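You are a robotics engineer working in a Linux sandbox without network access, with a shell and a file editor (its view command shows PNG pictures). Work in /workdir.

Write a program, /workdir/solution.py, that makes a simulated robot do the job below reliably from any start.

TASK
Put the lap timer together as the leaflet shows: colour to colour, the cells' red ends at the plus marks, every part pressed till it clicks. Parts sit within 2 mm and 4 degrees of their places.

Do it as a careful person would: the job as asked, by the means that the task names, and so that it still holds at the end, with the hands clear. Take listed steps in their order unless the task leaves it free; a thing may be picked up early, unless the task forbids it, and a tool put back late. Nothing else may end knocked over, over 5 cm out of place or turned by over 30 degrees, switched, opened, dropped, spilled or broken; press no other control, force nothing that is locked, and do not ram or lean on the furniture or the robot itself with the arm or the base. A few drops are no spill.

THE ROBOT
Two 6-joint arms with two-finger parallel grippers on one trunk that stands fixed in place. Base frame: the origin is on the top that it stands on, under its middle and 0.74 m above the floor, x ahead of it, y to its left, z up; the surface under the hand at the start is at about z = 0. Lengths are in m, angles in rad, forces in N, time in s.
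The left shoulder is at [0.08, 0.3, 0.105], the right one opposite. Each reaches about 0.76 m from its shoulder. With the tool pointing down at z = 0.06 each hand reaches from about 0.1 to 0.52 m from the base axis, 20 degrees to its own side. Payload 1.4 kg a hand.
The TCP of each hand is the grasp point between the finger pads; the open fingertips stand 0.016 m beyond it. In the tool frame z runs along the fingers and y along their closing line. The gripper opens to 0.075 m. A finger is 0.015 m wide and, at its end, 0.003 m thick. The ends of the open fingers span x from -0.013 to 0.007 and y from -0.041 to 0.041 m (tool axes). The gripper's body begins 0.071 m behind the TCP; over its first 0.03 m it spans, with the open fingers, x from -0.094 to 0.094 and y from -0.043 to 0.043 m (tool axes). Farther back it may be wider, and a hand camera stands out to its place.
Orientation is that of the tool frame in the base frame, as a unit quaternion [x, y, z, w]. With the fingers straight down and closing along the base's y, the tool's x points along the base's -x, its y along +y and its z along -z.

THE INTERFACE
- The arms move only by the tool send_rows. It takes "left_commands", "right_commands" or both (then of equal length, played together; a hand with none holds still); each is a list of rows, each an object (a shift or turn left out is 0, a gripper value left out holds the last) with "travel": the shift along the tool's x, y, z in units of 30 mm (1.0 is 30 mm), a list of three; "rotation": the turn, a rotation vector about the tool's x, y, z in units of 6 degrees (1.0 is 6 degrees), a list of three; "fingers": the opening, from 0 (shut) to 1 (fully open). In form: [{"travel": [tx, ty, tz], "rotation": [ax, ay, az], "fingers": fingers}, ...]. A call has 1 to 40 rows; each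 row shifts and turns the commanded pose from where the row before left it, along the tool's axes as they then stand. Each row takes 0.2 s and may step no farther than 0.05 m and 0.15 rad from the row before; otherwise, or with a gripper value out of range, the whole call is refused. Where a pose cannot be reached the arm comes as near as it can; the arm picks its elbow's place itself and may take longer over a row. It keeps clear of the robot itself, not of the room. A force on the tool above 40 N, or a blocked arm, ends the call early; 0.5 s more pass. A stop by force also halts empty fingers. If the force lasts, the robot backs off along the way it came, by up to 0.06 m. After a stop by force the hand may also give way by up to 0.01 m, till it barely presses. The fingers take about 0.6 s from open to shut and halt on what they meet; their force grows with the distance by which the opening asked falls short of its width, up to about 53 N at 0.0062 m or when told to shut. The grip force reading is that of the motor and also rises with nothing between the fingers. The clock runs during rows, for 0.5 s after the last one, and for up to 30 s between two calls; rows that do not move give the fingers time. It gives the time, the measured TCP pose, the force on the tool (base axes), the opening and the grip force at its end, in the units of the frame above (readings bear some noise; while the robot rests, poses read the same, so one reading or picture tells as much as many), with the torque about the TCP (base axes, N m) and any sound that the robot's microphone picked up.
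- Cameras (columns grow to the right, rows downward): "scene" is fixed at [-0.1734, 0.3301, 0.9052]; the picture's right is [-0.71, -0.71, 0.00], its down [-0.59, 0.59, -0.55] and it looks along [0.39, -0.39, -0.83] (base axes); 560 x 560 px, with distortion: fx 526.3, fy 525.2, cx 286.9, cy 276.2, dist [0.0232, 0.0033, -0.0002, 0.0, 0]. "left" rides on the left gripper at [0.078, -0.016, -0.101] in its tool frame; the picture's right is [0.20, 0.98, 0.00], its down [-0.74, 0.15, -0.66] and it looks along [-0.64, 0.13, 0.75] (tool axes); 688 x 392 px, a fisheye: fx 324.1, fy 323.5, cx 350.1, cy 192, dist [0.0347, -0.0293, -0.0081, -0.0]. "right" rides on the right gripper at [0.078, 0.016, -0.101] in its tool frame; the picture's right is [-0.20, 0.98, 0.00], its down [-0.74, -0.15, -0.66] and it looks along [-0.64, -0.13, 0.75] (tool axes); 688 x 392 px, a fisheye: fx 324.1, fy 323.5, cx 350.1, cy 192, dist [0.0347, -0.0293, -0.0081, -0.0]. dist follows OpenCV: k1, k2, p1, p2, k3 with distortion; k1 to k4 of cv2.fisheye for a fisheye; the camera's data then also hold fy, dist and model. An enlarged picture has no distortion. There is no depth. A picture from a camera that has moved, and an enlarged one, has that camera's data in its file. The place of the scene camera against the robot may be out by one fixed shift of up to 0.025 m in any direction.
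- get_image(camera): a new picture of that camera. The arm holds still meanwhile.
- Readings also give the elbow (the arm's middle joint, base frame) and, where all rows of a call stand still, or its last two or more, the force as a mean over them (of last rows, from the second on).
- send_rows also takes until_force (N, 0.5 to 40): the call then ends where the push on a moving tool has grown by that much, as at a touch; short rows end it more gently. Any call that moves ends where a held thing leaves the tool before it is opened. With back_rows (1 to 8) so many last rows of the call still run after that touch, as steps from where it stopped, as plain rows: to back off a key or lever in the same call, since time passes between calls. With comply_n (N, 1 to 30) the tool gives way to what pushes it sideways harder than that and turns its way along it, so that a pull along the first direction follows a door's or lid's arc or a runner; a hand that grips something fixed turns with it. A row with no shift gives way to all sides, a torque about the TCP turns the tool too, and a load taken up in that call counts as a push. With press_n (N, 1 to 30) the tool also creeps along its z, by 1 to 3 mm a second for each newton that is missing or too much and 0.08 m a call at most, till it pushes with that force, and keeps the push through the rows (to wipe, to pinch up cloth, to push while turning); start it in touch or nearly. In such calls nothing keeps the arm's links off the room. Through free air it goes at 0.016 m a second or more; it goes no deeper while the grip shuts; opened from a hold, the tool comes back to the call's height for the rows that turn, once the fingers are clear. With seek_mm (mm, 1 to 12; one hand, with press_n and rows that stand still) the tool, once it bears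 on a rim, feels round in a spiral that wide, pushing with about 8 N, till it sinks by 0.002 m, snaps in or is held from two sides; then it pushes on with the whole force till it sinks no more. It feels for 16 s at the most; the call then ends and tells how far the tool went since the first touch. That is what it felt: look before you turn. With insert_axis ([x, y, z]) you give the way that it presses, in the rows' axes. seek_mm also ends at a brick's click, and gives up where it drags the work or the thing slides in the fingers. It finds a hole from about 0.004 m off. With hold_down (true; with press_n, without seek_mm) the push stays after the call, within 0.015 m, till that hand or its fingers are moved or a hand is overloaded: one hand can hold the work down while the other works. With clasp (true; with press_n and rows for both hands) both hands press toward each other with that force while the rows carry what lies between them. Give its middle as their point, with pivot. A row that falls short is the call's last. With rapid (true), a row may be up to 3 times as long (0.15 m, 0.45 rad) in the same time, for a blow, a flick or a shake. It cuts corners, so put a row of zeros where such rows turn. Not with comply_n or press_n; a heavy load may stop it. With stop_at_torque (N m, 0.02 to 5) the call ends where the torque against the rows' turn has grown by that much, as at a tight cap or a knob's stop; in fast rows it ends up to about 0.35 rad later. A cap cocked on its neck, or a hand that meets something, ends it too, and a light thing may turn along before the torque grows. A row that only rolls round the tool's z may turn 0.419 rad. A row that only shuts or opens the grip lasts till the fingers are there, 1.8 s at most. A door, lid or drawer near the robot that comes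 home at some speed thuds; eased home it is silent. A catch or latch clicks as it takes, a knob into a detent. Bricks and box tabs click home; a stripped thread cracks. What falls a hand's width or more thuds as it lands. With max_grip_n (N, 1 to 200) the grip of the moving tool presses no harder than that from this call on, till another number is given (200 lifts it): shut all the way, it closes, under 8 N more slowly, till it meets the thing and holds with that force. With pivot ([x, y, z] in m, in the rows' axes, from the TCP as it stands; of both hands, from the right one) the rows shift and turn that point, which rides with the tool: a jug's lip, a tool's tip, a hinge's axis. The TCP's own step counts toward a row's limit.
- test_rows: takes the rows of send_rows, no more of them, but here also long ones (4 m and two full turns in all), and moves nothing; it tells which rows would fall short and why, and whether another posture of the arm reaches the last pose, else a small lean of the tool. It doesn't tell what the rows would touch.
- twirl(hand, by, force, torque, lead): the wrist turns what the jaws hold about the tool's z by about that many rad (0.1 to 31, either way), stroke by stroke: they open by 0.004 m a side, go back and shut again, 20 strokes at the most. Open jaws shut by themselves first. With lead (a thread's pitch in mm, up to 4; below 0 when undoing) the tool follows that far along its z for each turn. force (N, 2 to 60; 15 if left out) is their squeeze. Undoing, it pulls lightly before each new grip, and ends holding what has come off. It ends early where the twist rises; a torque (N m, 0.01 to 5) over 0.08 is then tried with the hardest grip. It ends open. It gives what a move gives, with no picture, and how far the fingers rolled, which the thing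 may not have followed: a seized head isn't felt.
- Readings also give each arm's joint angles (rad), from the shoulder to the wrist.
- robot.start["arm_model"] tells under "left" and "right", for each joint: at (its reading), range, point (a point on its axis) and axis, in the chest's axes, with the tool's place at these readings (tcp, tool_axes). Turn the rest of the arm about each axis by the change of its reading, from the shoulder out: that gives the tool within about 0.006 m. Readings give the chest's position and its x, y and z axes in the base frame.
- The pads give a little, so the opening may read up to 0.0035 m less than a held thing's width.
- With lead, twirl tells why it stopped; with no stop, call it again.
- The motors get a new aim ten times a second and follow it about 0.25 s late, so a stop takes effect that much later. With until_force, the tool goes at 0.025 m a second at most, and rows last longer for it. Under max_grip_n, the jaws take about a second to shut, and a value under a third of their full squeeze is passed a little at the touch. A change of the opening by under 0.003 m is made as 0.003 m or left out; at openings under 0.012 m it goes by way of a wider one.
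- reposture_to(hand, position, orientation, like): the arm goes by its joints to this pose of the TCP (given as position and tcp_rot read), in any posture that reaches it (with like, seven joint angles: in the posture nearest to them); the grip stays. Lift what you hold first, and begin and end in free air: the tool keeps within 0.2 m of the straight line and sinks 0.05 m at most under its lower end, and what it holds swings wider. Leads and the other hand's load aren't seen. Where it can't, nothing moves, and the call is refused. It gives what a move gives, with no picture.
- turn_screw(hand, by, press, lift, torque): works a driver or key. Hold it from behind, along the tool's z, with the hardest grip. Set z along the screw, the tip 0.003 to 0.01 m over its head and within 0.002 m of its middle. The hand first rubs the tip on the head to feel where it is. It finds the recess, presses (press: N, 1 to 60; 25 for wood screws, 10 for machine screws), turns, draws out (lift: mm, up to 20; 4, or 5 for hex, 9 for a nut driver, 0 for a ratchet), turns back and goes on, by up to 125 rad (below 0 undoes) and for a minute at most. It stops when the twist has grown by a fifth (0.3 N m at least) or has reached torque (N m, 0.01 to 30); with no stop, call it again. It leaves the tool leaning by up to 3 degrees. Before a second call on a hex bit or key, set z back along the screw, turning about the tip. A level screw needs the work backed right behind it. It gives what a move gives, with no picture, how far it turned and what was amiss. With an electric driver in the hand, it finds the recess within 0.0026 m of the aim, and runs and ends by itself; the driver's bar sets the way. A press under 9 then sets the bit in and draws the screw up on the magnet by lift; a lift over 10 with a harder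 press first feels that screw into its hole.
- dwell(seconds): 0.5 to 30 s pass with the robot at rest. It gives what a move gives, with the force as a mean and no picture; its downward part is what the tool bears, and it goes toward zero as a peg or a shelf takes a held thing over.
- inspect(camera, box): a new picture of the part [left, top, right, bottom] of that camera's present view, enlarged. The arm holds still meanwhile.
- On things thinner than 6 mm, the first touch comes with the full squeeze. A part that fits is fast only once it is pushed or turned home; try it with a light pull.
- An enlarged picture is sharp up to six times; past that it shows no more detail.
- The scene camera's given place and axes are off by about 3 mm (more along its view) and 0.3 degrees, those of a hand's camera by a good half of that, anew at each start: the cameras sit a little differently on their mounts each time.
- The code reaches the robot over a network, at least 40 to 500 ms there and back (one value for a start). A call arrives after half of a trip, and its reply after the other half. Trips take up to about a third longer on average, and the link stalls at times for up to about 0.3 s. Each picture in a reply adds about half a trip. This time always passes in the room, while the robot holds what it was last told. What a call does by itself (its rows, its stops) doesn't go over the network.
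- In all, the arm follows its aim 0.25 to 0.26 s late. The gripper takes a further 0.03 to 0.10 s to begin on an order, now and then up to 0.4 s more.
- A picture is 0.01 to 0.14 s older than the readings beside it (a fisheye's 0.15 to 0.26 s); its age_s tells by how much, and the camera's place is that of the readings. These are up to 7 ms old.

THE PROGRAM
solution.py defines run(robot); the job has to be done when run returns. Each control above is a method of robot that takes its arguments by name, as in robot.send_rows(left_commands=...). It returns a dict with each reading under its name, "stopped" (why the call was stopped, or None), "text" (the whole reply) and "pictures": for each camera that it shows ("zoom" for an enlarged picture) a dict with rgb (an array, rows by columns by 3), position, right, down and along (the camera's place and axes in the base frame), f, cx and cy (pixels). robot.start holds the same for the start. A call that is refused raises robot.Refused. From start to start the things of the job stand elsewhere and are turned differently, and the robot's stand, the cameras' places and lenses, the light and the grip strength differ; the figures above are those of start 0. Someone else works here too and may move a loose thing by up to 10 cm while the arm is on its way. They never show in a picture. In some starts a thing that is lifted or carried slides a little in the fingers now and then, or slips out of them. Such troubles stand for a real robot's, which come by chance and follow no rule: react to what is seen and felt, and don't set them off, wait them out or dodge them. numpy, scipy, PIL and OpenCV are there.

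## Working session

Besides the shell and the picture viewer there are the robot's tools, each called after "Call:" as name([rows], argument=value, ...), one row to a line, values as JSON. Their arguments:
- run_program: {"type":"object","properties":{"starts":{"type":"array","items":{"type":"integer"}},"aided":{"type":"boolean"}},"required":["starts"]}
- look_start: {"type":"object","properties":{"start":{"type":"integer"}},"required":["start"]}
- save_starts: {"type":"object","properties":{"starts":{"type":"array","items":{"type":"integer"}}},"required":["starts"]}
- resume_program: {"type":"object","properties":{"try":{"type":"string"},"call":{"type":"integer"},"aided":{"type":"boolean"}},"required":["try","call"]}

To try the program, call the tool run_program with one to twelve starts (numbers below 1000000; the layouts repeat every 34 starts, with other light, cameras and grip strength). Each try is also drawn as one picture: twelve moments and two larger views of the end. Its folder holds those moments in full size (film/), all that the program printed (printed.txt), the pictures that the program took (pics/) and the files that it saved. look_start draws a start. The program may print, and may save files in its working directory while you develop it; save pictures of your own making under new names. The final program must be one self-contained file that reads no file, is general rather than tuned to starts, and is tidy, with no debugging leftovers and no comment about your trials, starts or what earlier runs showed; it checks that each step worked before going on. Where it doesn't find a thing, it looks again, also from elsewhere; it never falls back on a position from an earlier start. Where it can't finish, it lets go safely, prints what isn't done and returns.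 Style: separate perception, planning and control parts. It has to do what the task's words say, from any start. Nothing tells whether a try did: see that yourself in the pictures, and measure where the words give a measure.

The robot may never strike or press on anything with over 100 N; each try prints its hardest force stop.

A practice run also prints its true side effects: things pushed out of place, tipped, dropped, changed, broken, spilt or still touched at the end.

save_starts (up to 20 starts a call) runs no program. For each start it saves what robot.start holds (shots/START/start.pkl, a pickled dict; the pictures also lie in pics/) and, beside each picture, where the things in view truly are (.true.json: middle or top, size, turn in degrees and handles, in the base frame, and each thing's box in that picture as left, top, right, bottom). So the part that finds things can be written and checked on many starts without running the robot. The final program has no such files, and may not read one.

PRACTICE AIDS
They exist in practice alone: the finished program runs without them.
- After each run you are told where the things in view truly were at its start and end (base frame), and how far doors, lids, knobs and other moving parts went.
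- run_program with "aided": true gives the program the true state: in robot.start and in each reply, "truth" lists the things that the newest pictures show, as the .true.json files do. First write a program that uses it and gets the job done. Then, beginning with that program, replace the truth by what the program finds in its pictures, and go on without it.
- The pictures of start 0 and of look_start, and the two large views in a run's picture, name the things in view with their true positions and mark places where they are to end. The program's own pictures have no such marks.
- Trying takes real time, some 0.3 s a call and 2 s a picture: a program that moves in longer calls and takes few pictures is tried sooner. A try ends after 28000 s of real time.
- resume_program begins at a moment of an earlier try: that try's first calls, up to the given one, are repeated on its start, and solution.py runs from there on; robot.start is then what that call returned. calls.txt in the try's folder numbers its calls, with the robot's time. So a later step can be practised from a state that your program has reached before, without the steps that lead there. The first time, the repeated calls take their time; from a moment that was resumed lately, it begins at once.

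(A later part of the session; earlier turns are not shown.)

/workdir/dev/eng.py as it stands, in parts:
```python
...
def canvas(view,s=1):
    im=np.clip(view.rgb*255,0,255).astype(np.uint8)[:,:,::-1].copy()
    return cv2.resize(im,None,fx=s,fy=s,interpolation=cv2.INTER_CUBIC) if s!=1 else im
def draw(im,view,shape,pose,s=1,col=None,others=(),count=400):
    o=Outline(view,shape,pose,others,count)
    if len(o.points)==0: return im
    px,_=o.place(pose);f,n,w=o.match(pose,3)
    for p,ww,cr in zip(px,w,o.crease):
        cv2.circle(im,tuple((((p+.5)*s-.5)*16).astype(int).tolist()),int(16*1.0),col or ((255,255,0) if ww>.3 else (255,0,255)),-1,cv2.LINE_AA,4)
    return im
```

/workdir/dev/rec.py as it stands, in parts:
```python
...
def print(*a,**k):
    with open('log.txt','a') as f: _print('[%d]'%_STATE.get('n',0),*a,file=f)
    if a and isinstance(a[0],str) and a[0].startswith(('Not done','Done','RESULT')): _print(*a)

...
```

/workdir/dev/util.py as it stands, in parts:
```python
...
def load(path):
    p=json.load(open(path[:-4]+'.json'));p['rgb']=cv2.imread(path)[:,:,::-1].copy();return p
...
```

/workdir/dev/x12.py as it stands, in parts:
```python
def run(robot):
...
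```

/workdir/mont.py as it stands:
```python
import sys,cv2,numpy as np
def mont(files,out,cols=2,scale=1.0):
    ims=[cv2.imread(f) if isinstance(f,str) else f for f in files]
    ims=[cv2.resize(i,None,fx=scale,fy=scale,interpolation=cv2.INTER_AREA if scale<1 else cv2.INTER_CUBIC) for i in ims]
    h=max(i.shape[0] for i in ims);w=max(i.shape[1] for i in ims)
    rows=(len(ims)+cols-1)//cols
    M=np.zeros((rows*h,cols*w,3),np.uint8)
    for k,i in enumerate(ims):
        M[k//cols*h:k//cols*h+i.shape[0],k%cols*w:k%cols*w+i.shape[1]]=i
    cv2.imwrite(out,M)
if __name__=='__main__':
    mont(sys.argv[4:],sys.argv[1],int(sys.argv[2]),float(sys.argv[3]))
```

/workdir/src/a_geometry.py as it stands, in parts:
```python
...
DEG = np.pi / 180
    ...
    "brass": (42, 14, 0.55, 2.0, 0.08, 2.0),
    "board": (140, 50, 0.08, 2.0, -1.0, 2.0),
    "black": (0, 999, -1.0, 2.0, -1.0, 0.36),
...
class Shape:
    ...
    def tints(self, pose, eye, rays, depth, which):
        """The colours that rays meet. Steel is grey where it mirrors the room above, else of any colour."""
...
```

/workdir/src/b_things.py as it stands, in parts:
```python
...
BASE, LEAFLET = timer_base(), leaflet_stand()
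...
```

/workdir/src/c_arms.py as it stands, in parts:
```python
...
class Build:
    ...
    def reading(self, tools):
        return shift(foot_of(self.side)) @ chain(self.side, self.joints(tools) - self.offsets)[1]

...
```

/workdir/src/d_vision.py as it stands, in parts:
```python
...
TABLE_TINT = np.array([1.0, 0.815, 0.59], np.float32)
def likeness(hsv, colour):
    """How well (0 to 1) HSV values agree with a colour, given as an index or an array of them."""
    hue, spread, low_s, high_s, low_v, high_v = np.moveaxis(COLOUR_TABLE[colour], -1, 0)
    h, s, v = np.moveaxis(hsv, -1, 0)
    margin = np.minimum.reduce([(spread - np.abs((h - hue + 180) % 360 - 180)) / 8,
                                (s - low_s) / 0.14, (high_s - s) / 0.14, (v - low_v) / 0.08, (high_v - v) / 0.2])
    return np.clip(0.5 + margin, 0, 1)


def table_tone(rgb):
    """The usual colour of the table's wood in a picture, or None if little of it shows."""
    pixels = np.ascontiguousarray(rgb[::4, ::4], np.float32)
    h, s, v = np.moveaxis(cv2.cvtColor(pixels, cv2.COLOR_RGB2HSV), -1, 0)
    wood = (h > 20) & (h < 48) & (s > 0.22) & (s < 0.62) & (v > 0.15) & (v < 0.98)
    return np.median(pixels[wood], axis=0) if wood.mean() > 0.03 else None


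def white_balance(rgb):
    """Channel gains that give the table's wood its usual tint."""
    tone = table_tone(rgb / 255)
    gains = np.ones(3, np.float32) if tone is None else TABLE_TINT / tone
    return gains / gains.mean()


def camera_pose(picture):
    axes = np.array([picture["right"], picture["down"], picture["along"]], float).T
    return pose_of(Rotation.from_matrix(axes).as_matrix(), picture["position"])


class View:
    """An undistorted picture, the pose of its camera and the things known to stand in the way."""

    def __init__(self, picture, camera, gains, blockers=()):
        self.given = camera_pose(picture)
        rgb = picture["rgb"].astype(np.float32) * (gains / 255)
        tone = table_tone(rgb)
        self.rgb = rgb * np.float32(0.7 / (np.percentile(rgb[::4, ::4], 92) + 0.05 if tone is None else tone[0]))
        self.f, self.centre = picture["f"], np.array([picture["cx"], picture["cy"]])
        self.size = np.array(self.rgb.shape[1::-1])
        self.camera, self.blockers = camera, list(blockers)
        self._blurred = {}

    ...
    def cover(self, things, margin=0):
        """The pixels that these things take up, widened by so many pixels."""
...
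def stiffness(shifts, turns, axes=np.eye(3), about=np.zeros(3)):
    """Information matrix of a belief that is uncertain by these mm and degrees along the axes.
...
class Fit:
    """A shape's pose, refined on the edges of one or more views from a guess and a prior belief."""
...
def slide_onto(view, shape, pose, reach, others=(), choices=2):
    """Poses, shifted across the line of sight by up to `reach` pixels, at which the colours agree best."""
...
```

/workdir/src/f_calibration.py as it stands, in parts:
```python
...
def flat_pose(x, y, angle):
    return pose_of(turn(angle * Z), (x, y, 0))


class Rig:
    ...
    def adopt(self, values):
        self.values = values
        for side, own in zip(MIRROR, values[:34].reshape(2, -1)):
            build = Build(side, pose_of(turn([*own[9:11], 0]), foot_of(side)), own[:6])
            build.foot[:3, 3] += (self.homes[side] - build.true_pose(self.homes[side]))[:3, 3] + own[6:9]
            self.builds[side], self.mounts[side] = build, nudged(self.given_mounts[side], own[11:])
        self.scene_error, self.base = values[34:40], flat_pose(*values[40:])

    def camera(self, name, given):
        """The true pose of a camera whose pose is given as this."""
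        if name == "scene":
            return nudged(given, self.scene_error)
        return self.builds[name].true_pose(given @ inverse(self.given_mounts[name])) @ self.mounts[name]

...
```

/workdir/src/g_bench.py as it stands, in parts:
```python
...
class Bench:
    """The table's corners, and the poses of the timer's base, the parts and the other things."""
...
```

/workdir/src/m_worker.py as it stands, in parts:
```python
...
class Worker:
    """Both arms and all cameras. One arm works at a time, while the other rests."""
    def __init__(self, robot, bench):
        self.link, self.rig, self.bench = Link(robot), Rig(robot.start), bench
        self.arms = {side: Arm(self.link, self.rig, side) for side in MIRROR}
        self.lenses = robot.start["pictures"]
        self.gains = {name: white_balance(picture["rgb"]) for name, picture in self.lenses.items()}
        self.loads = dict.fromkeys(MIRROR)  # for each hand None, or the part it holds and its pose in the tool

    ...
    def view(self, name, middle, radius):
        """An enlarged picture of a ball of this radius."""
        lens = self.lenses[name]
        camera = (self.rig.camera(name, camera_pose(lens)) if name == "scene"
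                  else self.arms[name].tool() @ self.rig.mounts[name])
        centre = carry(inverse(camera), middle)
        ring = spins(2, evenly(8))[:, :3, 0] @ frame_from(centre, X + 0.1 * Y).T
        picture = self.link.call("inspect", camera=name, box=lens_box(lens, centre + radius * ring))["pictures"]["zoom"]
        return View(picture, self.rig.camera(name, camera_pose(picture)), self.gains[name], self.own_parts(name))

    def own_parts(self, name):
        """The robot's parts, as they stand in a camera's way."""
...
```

Call:
run_program(starts=[0,7,11,14], aided=true)

```text
start 0: the program crashed; ended at 127 s after 55 calls; force stops 0; side effects: none; picture: runs/013_start0/film.png
truly, at the start (base frame, m): red receiver middle [0.162, 0.184, 0.011], turned 129.0 degrees; yellow receiver middle [0.422, -0.129, 0.011], turned -66.0 degrees; green receiver middle [0.554, 0.158, 0.011], turned -6.0 degrees; blue receiver middle [0.295, 0.12, 0.011], turned 123.0 degrees; purple cell middle [0.093, -0.426, 0.009], turned -158.0 degrees; purple cell middle [0.228, -0.362, 0.013], turned -104.0 degrees; processor module middle [0.189, -0.567, 0.014], turned 135.0 degrees; grey timer lid middle [0.361, -0.532, 0.024], turned 25.0 degrees; red stub aerial middle [0.462, -0.088, 0.008], turned 90.0 degrees; yellow stub aerial middle [0.136, 0.253, 0.008], turned -143.0 degrees; green stub aerial middle [0.436, 0.071, 0.014], turned -43.0 degrees; blue stub aerial middle [0.204, 0.037, 0.008], turned 44.0 degrees; orange menu knob middle [0.117, -0.149, 0.008], turned 117.0 degrees; timer base middle [0.3, -0.17, 0.016], turned -90.0 degrees; peg block middle [0.384, 0.101, 0.011], turned -84.0 degrees; cell rest middle [0.203, -0.356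, 0.004], turned -104.0 degrees
truly, at the end (base frame, m): red receiver middle [0.162, 0.184, 0.011], turned 129.0 degrees; yellow receiver middle [0.422, -0.129, 0.011], turned -66.0 degrees; green receiver middle [0.554, 0.158, 0.011], turned -6.0 degrees; blue receiver middle [0.295, 0.12, 0.011], turned 123.0 degrees; purple cell middle [0.228, -0.362, 0.013], turned -104.0 degrees; processor module middle [0.189, -0.567, 0.014], turned 135.0 degrees; grey timer lid middle [0.361, -0.532, 0.024], turned 25.0 degrees; red stub aerial middle [0.462, -0.088, 0.008], turned 90.0 degrees; yellow stub aerial middle [0.136, 0.253, 0.008], turned -143.0 degrees; green stub aerial middle [0.436, 0.071, 0.014], turned -43.0 degrees; blue stub aerial middle [0.204, 0.037, 0.008], turned 44.0 degrees; orange menu knob middle [0.117, -0.149, 0.008], turned 117.0 degrees; timer base middle [0.3, -0.17, 0.016], turned -90.0 degrees; cell rest middle [0.203, -0.356, 0.004], turned -104.0 degrees; leaflet middle [0.622, -0.149, 0.133], turned -90.0 degrees; peg block middle [0.384, 0.101, 0.011], turned -84.0 degrees
Traceback (most recent call last):
  File "solution.py", line 1355, in run
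    bench.fixtures[LEAFLET]=tpose(L[0]);bench.table=np.array([[-.38,-.6],[.42,.6]])+base[:2,3]
                                  ~^^^
IndexError: list index out of range

start 7: the program crashed; ended at 126 s after 54 calls; force stops 0; side effects: none; picture: runs/013_start7/film.png
truly, at the start (base frame, m): red receiver middle [0.489, 0.487, 0.011], turned -89.0 degrees; yellow receiver middle [0.317, 0.345, 0.011], turned -140.0 degrees; green receiver middle [0.406, 0.182, 0.011], turned -44.0 degrees; blue receiver middle [0.406, 0.242, 0.011], turned 136.0 degrees; purple cell middle [0.29, -0.077, 0.009], turned 125.0 degrees; purple cell middle [0.147, -0.018, 0.013], turned -118.0 degrees; processor module middle [0.199, -0.182, 0.014], turned -76.0 degrees; grey timer lid middle [0.443, -0.242, 0.024], turned -16.0 degrees; red stub aerial middle [0.48, 0.15, 0.008], turned 56.0 degrees; yellow stub aerial middle [0.466, 0.398, 0.008], turned 111.0 degrees; green stub aerial middle [0.423, 0.127, 0.008], turned -15.0 degrees; blue stub aerial middle [0.315, 0.279, 0.008], turned -53.0 degrees; orange menu knob middle [0.236, -0.301, 0.008], turned -40.0 degrees; peg block middle [0.38, 0.385, 0.011], turned -90.0 degrees; timer base middle [0.3, 0.13, 0.016], turned -90.0 degrees; leaflet middle [0.609, 0.147, 0.133], turned -90.0 degrees
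truly, at the end (base frame, m): red receiver middle [0.489, 0.487, 0.011], turned -89.0 degrees; yellow receiver middle [0.317, 0.345, 0.011], turned -140.0 degrees; green receiver middle [0.406, 0.182, 0.011], turned -44.0 degrees; blue receiver middle [0.406, 0.242, 0.011], turned 136.0 degrees; purple cell middle [0.147, -0.018, 0.013], turned -118.0 degrees; processor module middle [0.199, -0.182, 0.014], turned -76.0 degrees; grey timer lid middle [0.443, -0.242, 0.024], turned -16.0 degrees; red stub aerial middle [0.48, 0.15, 0.008], turned 56.0 degrees; yellow stub aerial middle [0.466, 0.398, 0.008], turned 111.0 degrees; green stub aerial middle [0.423, 0.127, 0.008], turned -15.0 degrees; blue stub aerial middle [0.315, 0.279, 0.008], turned -53.0 degrees; orange menu knob middle [0.236, -0.301, 0.008], turned -40.0 degrees; timer base middle [0.3, 0.13, 0.016], turned -90.0 degrees; cell rest middle [0.125, -0.006, 0.004], turned -118.0 degrees; leaflet middle [0.609, 0.147, 0.133], turned -90.0 degrees; peg block middle [0.38, 0.385, 0.011], turned -90.0 degrees
Traceback (most recent call last):
  File "solution.py", line 1355, in run
    bench.fixtures[LEAFLET]=tpose(L[0]);bench.table=np.array([[-.38,-.6],[.42,.6]])+base[:2,3]
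                                  ~^^^
IndexError: list index out of range

start 11: the program crashed; ended at 133 s after 62 calls; force stops 0; side effects: none; picture: runs/013_start11/film.png
truly, at the start (base frame, m): red receiver middle [0.405, -0.014, 0.011], turned -88.0 degrees; yellow receiver middle [0.09, -0.084, 0.011], turned 80.0 degrees; green receiver middle [0.393, 0.205, 0.011], turned -89.0 degrees; blue receiver middle [0.193, 0.039, 0.011], turned 77.0 degrees; purple cell middle [-0.035, -0.289, 0.009], turned 113.0 degrees; processor module middle [0.116, -0.168, 0.014], turned -45.0 degrees; grey timer lid middle [0.415, -0.441, 0.024], turned -50.0 degrees; red stub aerial middle [0.346, -0.139, 0.008], turned -12.0 degrees; yellow stub aerial middle [0.161, 0.148, 0.008], turned -144.0 degrees; green stub aerial middle [0.406, 0.1, 0.008], turned 116.0 degrees; blue stub aerial middle [0.397, -0.11, 0.008], turned -179.0 degrees; orange menu knob middle [0.195, -0.542, 0.008], turned -44.0 degrees; peg block middle [0.33, 0.135, 0.011], turned -90.0 degrees; cell rest middle [0.207, -0.31, 0.004], turned -90.0 degrees; timer base middle [0.25, -0.12, 0.016], turned -90.0 degrees; leaflet middle [0.564, -0.081, 0.133], turned -92.0 degrees
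truly, at the end (base frame, m): red receiver middle [0.405, -0.014, 0.011], turned -88.0 degrees; yellow receiver middle [0.09, -0.084, 0.011], turned 80.0 degrees; green receiver middle [0.393, 0.205, 0.011], turned -89.0 degrees; blue receiver middle [0.193, 0.039, 0.011], turned 77.0 degrees; purple cell middle [-0.035, -0.289, 0.009], turned 113.0 degrees; purple cell middle [0.171, -0.444, 0.009], turned -103.0 degrees; processor module middle [0.116, -0.168, 0.014], turned -45.0 degrees; grey timer lid middle [0.415, -0.441, 0.024], turned -50.0 degrees; red stub aerial middle [0.346, -0.139, 0.008], turned -12.0 degrees; yellow stub aerial middle [0.161, 0.148, 0.008], turned -144.0 degrees; green stub aerial middle [0.406, 0.1, 0.008], turned 116.0 degrees; blue stub aerial middle [0.397, -0.11, 0.008], turned -179.0 degrees; orange menu knob middle [0.195, -0.542, 0.008], turned -44.0 degrees; timer base middle [0.25, -0.12, 0.016], turned -90.0 degrees; cell rest middle [0.207, -0.31, 0.004], turned -90.0 degrees; peg block middle [0.33, 0.135, 0.011], turned -90.0 degrees
Traceback (most recent call last):
  File "solution.py", line 1353, in run
    w.calibrate(side);print(side,w.rig.sighted(side),w.rig.values[:34].reshape(2,-1)[int(side=='right')]/Rig.ARM_SPREAD,_time.process_time()-t0,w.link.readings['time_s'])
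    ~~~~~~~~~~~^^^^^^
  File "solution.py", line 1321, in calibrate
    raise Trouble(f"the {side} camera can't make out the base")
<run_path>.Trouble: the left camera can't make out the base

start 14: the program crashed; ended at 125 s after 56 calls; force stops 0; side effects: none; picture: runs/013_start14/film.png
truly, at the start (base frame, m): red receiver middle [0.361, 0.007, 0.011], turned -3.0 degrees; yellow receiver middle [0.173, -0.244, 0.011], turned 179.0 degrees; green receiver middle [0.119, -0.012, 0.011], turned -94.0 degrees; blue receiver middle [0.45, -0.078, 0.011], turned -63.0 degrees; purple cell middle [0.158, -0.337, 0.013], turned -110.0 degrees; purple cell middle [0.288, -0.469, 0.009], turned 33.0 degrees; processor module middle [0.075, -0.468, 0.014], turned 54.0 degrees; grey timer lid middle [0.46, -0.509, 0.024], turned 6.0 degrees; red stub aerial middle [0.278, 0.194, 0.008], turned 110.0 degrees; yellow stub aerial middle [0.273, 0.055, 0.008], turned 127.0 degrees; green stub aerial middle [0.416, 0.088, 0.016], turned 7.0 degrees; blue stub aerial middle [0.477, 0.052, 0.008], turned -2.0 degrees; orange menu knob middle [0.185, -0.473, 0.008], turned 112.0 degrees; peg block middle [0.396, 0.149, 0.011], turned -108.0 degrees; cell rest middle [0.183, -0.346, 0.004], turned -110.0 degrees; timer base middle [0.3, -0.17, 0.016], turned -90.0 degrees
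truly, at the end (base frame, m): red receiver middle [0.361, 0.007, 0.011], turned -3.0 degrees; yellow receiver middle [0.173, -0.244, 0.011], turned 179.0 degrees; green receiver middle [0.119, -0.012, 0.011], turned -94.0 degrees; blue receiver middle [0.45, -0.078, 0.011], turned -63.0 degrees; purple cell middle [0.158, -0.337, 0.013], turned -110.0 degrees; purple cell middle [0.288, -0.469, 0.009], turned 33.0 degrees; grey timer lid middle [0.46, -0.509, 0.024], turned 6.0 degrees; red stub aerial middle [0.278, 0.194, 0.008], turned 110.0 degrees; yellow stub aerial middle [0.273, 0.055, 0.008], turned 127.0 degrees; green stub aerial middle [0.416, 0.088, 0.016], turned 7.0 degrees; blue stub aerial middle [0.477, 0.052, 0.008], turned -2.0 degrees; orange menu knob middle [0.185, -0.473, 0.008], turned 112.0 degrees; timer base middle [0.3, -0.17, 0.016], turned -90.0 degrees; cell rest middle [0.183, -0.346, 0.004], turned -110.0 degrees; peg block middle [0.396, 0.149, 0.011], turned -108.0 degrees; leaflet middle [0.616, -0.102, 0.133], turned -91.0 degrees
Traceback (most recent call last):
  File "solution.py", line 1355, in run
    bench.fixtures[LEAFLET]=tpose(L[0]);bench.table=np.array([[-.38,-.6],[.42,.6]])+base[:2,3]
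                                  ~^^^
IndexError: list index out of range
```

```bash
cd /workdir/runs; for s in 0 7 11 14; do cat 013_start$s/log.txt | cut -c1-260; done
cat >> /workdir/dev/eng.py <<'EOF'
class Replay:
    """Recorded views of a run."""
    def __init__(s,d):
        s.d=d=d if d.startswith('/') else '/workdir/runs/'+d;s.start=pickle.load(open(d+'/start.pkl','rb'));s.recs=[]
        with open(d+'/views.pkl','rb') as f:
            while True:
                try: s.recs.append(pickle.load(f))
                except EOFError: break
        s.files=sorted(glob.glob(d+'/pics/*_zoom.png'),key=lambda f:int(os.path.basename(f).split('_')[0]))
        s.layout=int(d.split('start')[-1])%34
    def worker(s,i,values=None):
        r=s.recs[i];b=Bench();w=Worker(s,b);w.link.readings=r['readings'];w.rig.adopt((r['values'] if values is None else values).copy())
        b.base=r['base'];b.table=r['table'];b.fixtures={globals()[n]:p for n,p in r['fixtures'].items()}
        for q,(p,st) in zip(b.parts,r['parts']): q.pose,q.state=p,st
        w.loads={k:l and (b.parts[l[0]],l[1]) for k,l in r['loads'].items()}
        for a in w.arms.values(): a.aim=a.reading()
        return w
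    def view(s,i,final=False,w=None):
        r=s.recs[i];w=w or s.worker(i,s.recs[-1]['values'] if final else None);p=dict(r['p']);p['rgb']=cv2.imread(s.files[i])[:,:,::-1].copy()
        v=View(p,w.rig.camera(r['name'],camera_pose(p)),w.gains[r['name']],w.own_parts(r['name']));v.n=r['n'];v.name=r['name'];return v
    def find(s,n): return [r['n'] for r in s.recs].index(n)
def label(im,t,y=16,sc=.55):
    cv2.putText(im,t,(3,y),0,sc,(0,0,0),4,cv2.LINE_AA);cv2.putText(im,t,(3,y),0,sc,(255,255,255),1,cv2.LINE_AA);return im
def small(im,n): return cv2.resize(im,(n,n),interpolation=cv2.INTER_AREA)
EOF
cd /workdir/dev; cat > t2.py <<'EOF'
from eng import *
ims=[]
for d in ('013_start11','013_start7'):
  R=Replay(d)
  for i,r in enumerate(R.recs):
    if r['tag']!='cal': continue
    v=R.view(i);base=r['base'];t=time.time()
    G=slide_onto(v,BASE,base,.15*v.f)
    F=[Fit([v],BASE,g,stiffness(30,8),reach=24,count=700) for g in G];f=max(F,key=lambda f:f.quality)
    im=canvas(v);draw(im,v,BASE,base,col=(0,0,255),count=200);draw(im,v,BASE,f.pose,count=700)
    ims.append(label(small(im,330),'%s %d %s %.2f %d %.1fs'%(d[-2:],i,r['name'],f.quality,f.count,time.time()-t)))
mont(ims[:30],'/workdir/v/a.png',6)
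EOF
python t2.py
```

```text
[16] scene True
[35] left 6 [-1.209  0.498  0.623 -0.251 -1.408  0.553 -0.078 -0.106  0.022  1.412 -1.722  1.802  1.034  0.644  0.647  0.736 -0.477] 19.585529185000002 67.0
[55] right 6 [ 0.478  0.865 -0.567 -0.227  1.497  0.778 -0.018 -0.141 -0.245  0.006 -2.034 -0.908  0.156 -0.438  0.521 -0.472 -0.027] 40.253596698 126.5
[55] [[-0.  -0.  -0.1 -0.  -0.6  0.3]
 [ 0.   0.1  0.1 -0.1 -0.   0. ]
 [ 0.   0.6 -0.  -0.2  0.2 -0.6]
 [ 0.5 -0.5 -0.4 -0.3  0.5 -0.2]
 [-0.2  0.  -0.7 -0.5 -0.5  0.3]
 [ 0.4  0.1  0.1 -0.1  0.1  0.5]
 [-0.7 -0.2  1.   0.4  0.9 -0.7]
 [ 0.6 -0.4 -0.5  0.5 -0.2 -0.6]
 [ 0.6  1.4 -0.7  0.3  0.4  0.5]
 [-1.4 -1.1  1.3  0.5 -0.5 -0.7]
 [-0.2 -0.4 -0.  -0.5  0.8 -0.7]
 [-0.8  0.8  0.4 -0.3  0.9  1.2]
 [ 1.4 -0.  -0.3 -0.3 -0.3 -0.1]]
[55] [ 0.004  0.007  0.01   0.     0.003 -0.004  0.301 -0.17  -1.566]
[16] scene True
[34] left 6 [-0.451 -0.068 -0.494 -0.499 -0.501  0.023  0.102  0.003 -0.174  0.173 -0.729  0.079 -0.549 -0.882  0.304 -0.243  0.185] 20.211627464 54.7
[54] right 6 [-0.424  0.356  0.664  0.603 -0.741 -1.665  0.308 -0.388  0.07  -0.858 -0.421  0.546 -0.377 -0.409 -0.241 -0.869 -0.001] 46.650803690000004 126.2
[54] [[ 0.  -0.   0.3 -0.4 -0.3 -0.1]
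 [-0.6 -1.7 -0.4 -0.4 -0.1 -1. ]
 [ 0.7  0.1 -0.4 -0.1  0.2  0.5]
 [-1.6  0.5  1.   0.1  0.1 -0. ]
 [-0.5  1.1  0.3  0.2  0.6  0.7]
 [ 1.1 -0.2 -0.1 -0.4  0.1  0. ]
 [ 0.8 -0.2 -0.3  0.4 -1.1 -0.3]
 [-1.8  1.3 -1.   0.1  0.3  0.5]
 [ 0.   0.2  0.2  0.1 -0.4  0.3]
 [ 1.  -0.5  0.5 -0.3  0.3 -0.8]
 [ 0.   0.4  0.3  0.4 -0.6  0.1]
 [-0.2 -0.4  0.2 -0.   0.1  0.4]
 [ 0.4 -0.7 -0.2  0.1  0.5 -0.4]]
[54] [-0.007  0.001 -0.013  0.002  0.002 -0.002  0.301  0.131 -1.569]
[16] scene True
[16] scene True
[36] left 6 [ 0.027  0.295  0.606 -0.121  0.303 -0.65  -0.092 -0.175 -0.534  0.799 -1.489  0.276  0.374  0.944 -0.309 -0.33  -0.091] 19.117778757 63.3
[56] right 6 [ 0.998  0.311 -0.592 -0.723  1.591  0.471 -0.983 -1.721 -0.416 -0.267 -1.162 -0.678 -0.19  -0.287  0.651 -0.769  0.016] 42.51880329 124.9
[56] [[-0.  -0.1  0.   0.8 -0.3  0.6]
 [-0.7  0.3  0.7 -0.4 -0.1 -0. ]
 [ 1.   0.2  0.1  0.2  0.5  0.1]
 [-1.9 -1.3 -0.1 -0.3 -0.6 -0.8]
 [ 0.3  0.5  0.5  0.2  0.4  0.1]
 [ 0.4  0.   0.   0.4  0.6  0.7]
 [ 0.4 -0.1 -1.2  0.   0.4 -0.3]
 [ 0.9 -0.2 -0.6  0.4 -0.1 -0.7]
 [ 0.6  1.3 -1.   0.   0.7  1.3]
 [-0.9 -0.9  1.2  0.2 -0.3 -0.7]
 [-0.6 -0.2  0.3 -0.1  0.5 -0.9]
 [-0.7  0.7  0.6 -0.4  0.4  1. ]
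 [ 1.2 -0.2 -0.4 -0.1 -0.3 -0.3]]
[56] [ 0.008  0.015 -0.007 -0.004  0.003  0.003  0.306 -0.166 -1.568]
```

View /workdir/v/a.png

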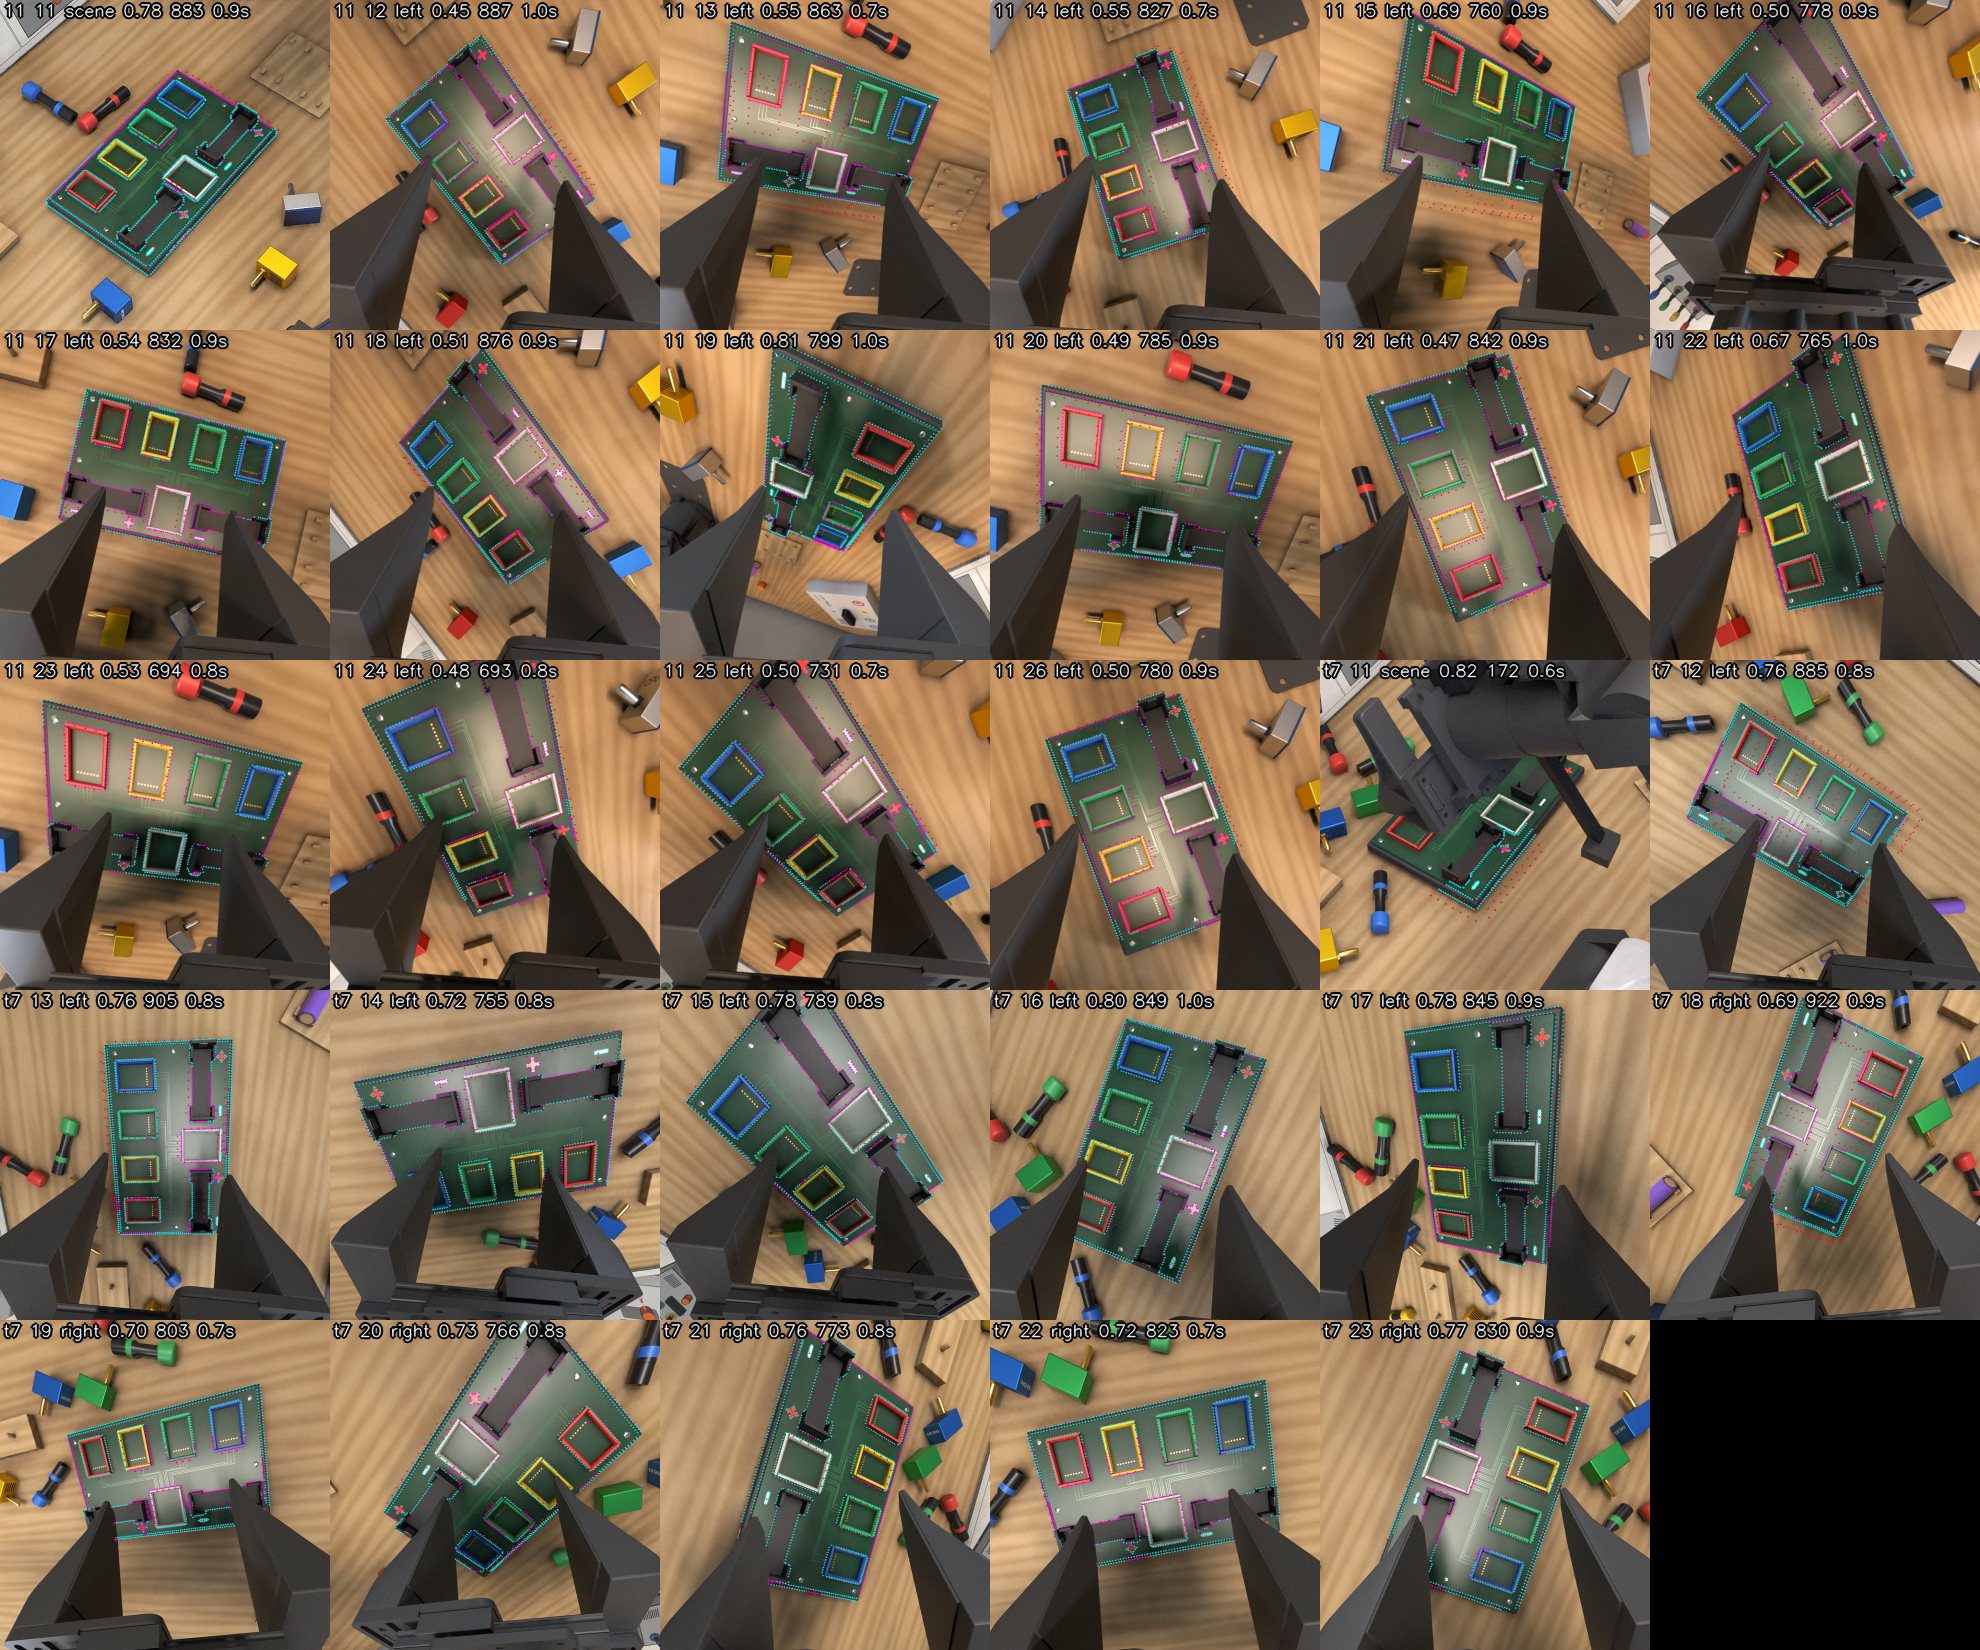

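```bash
cd /workdir/dev; cat > t3.py <<'EOF'
from eng import *
for d in ('013_start11','013_start7','013_start0','013_start14'):
  R=Replay(d)
  for c in ('scene','left','right'):
    T=[table_tone(R.start['pictures'][c]['rgb']/255)]+[table_tone(cv2.imread(f)[:,:,::-1]/255) for f,r in zip(R.files,R.recs) if r['name']==c]
    T=np.array([t for t in T if t is not None]);N=T/T[:,:1]
    if len(T)>1: print(d,c,'start',N[0,1:],'later',N[1:,1:].mean(0),N[1:,1:].std(0),'V',T[:,0].round(2)[:8])
for c in ('scene','left','right'):
    N=[]
    for s in range(40):
        t=table_tone(cv2.imread(f'/workdir/shots/{s}/pics/000_{c}.png')[:,:,::-1]/255);N.append(t[1:]/t[0])
    N=np.array(N);print(c,N.mean(0),N.std(0),N.min(0),N.max(0))
EOF
python t3.py
```

```text
013_start11 scene start [0.838 0.6  ] later [0.826 0.583] [0.017 0.022] V [0.63 0.61 0.64 0.58 0.47 0.55 0.66 0.59]
013_start11 left start [0.895 0.669] later [0.807 0.549] [0.008 0.01 ] V [0.52 0.56 0.59 0.58 0.52 0.53 0.56 0.58]
013_start7 scene start [0.807 0.572] later [0.797 0.57 ] [0.009 0.009] V [0.65 0.65 0.57 0.59 0.46 0.59 0.62 0.71]
013_start7 left start [0.818 0.591] later [0.821 0.604] [0.006 0.008] V [0.6  0.6  0.65 0.59 0.61 0.6  0.59]
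013_start7 right start [0.856 0.649] later [0.841 0.626] [0.005 0.008] V [0.44 0.57 0.64 0.58 0.65 0.53 0.6 ]
013_start0 scene start [0.846 0.628] later [0.839 0.618] [0.009 0.016] V [0.74 0.73 0.76 0.71 0.6  0.65 0.8  0.66]
013_start0 left start [0.838 0.611] later [0.839 0.606] [0.003 0.007] V [0.65 0.62 0.66 0.69 0.57 0.64 0.58]
013_start0 right start [0.827 0.609] later [0.847 0.626] [0.004 0.005] V [0.52 0.71 0.65 0.64 0.63 0.65 0.69]
013_start14 scene start [0.833 0.608] later [0.821 0.589] [0.011 0.015] V [0.73 0.72 0.72 0.63 0.55 0.61 0.66 0.71]
013_start14 left start [0.869 0.642] later [0.845 0.609] [0.004 0.007] V [0.64 0.66 0.64 0.58 0.6  0.59 0.59]
013_start14 right start [0.852 0.625] later [0.837 0.6  ] [0.007 0.004] V [0.5  0.54 0.53 0.46 0.49 0.47 0.55]
scene [0.818 0.587] [0.022 0.031] [0.774 0.53 ] [0.886 0.681]
left [0.819 0.585] [0.027 0.036] [0.77  0.514] [0.895 0.669]
right [0.812 0.585] [0.033 0.04 ] [0.715 0.483] [0.901 0.672]
```

```bash
cd /workdir; python - <<'EOF'
s=open('src/d_vision.py').read()
a=s.index('def white_balance');b=s.index('def camera_pose')
s=s[:a]+s[b:]
s=s.replace('''    def __init__(self, picture, camera, gains, blockers=()):
        self.given = camera_pose(picture)
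        rgb = picture["rgb"].astype(np.float32) * (gains / 255)
        tone = table_tone(rgb)
        self.rgb = rgb * np.float32(0.7 / (np.percentile(rgb[::4, ::4], 92) + 0.05 if tone is None else tone[0]))
''','''    def __init__(self, picture, camera, tints, blockers):
        """`tints` lists how the wood looked to this camera so far; the picture's colours are set right by them."""
        rgb = picture["rgb"].astype(np.float32) / 255
        tone = table_tone(rgb)
        if tone is not None:
            tints.append(tone / tone[0])
        level = np.percentile(rgb[::4, ::4], 92) + 0.05 if tone is None else tone[0]
        self.rgb = rgb * (0.7 / level * TABLE_TINT / np.median(tints or [TABLE_TINT], axis=0)).astype(np.float32)
        self.given = camera_pose(picture)
''')
s=s.replace('''    margin = np.minimum.reduce([(spread - np.abs((h - hue + 180) % 360 - 180)) / 8,
''','''    off_hue = np.abs((h - hue + 180) % 360 - 180) * np.clip((s - 0.12) / 0.18, 0, 1)
    margin = np.minimum.reduce([(spread - off_hue) / 8,
''')
open('src/d_vision.py','w').write(s)
s=open('src/a_geometry.py').read()
s=s.replace('"board": (140, 50, 0.08, 2.0, -1.0, 2.0)','"board": (135, 55, -1.0, 2.0, 0.06, 2.0)')
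open('src/a_geometry.py','w').write(s)
s=open('src/m_worker.py').read()
s=s.replace('''self.gains = {name: white_balance(picture["rgb"]) for name, picture in self.lenses.items()}''','''self.tints = {name: [] for name in self.lenses}''').replace("self.gains[name]","self.tints[name]")
open('src/m_worker.py','w').write(s)
s=open('dev/eng.py').read()
s=s.replace("w.gains[r['name']]","s.tints[r['name']]").replace("s.layout=","s.tints={c:[] for c in('scene','left','right')};s.layout=")
open('dev/eng.py','w').write(s)
EOF
cd dev; cat > t4.py <<'EOF'
from eng import *
ims=[]
LF={0:(.622,-.149,-90),7:(.609,.147,-90),11:(.564,-.081,-92),14:(.616,-.102,-91)}
for s in LF:
    R=Replay(f'013_start{s}');P=flat_pose(LF[s][0],LF[s][1],LF[s][2]*DEG)
    for i in (0,2):
        v=R.view(i,True);im=canvas(v)
        if i==2: draw(im,v,LEAFLET,P,count=400)
        else: im[v.cover(v.blockers)]//=2
        ims.append(small(im,480))
mont(ims,'/workdir/v/a.png',4)
EOF
python t4.py
```

```text
(no output)
```

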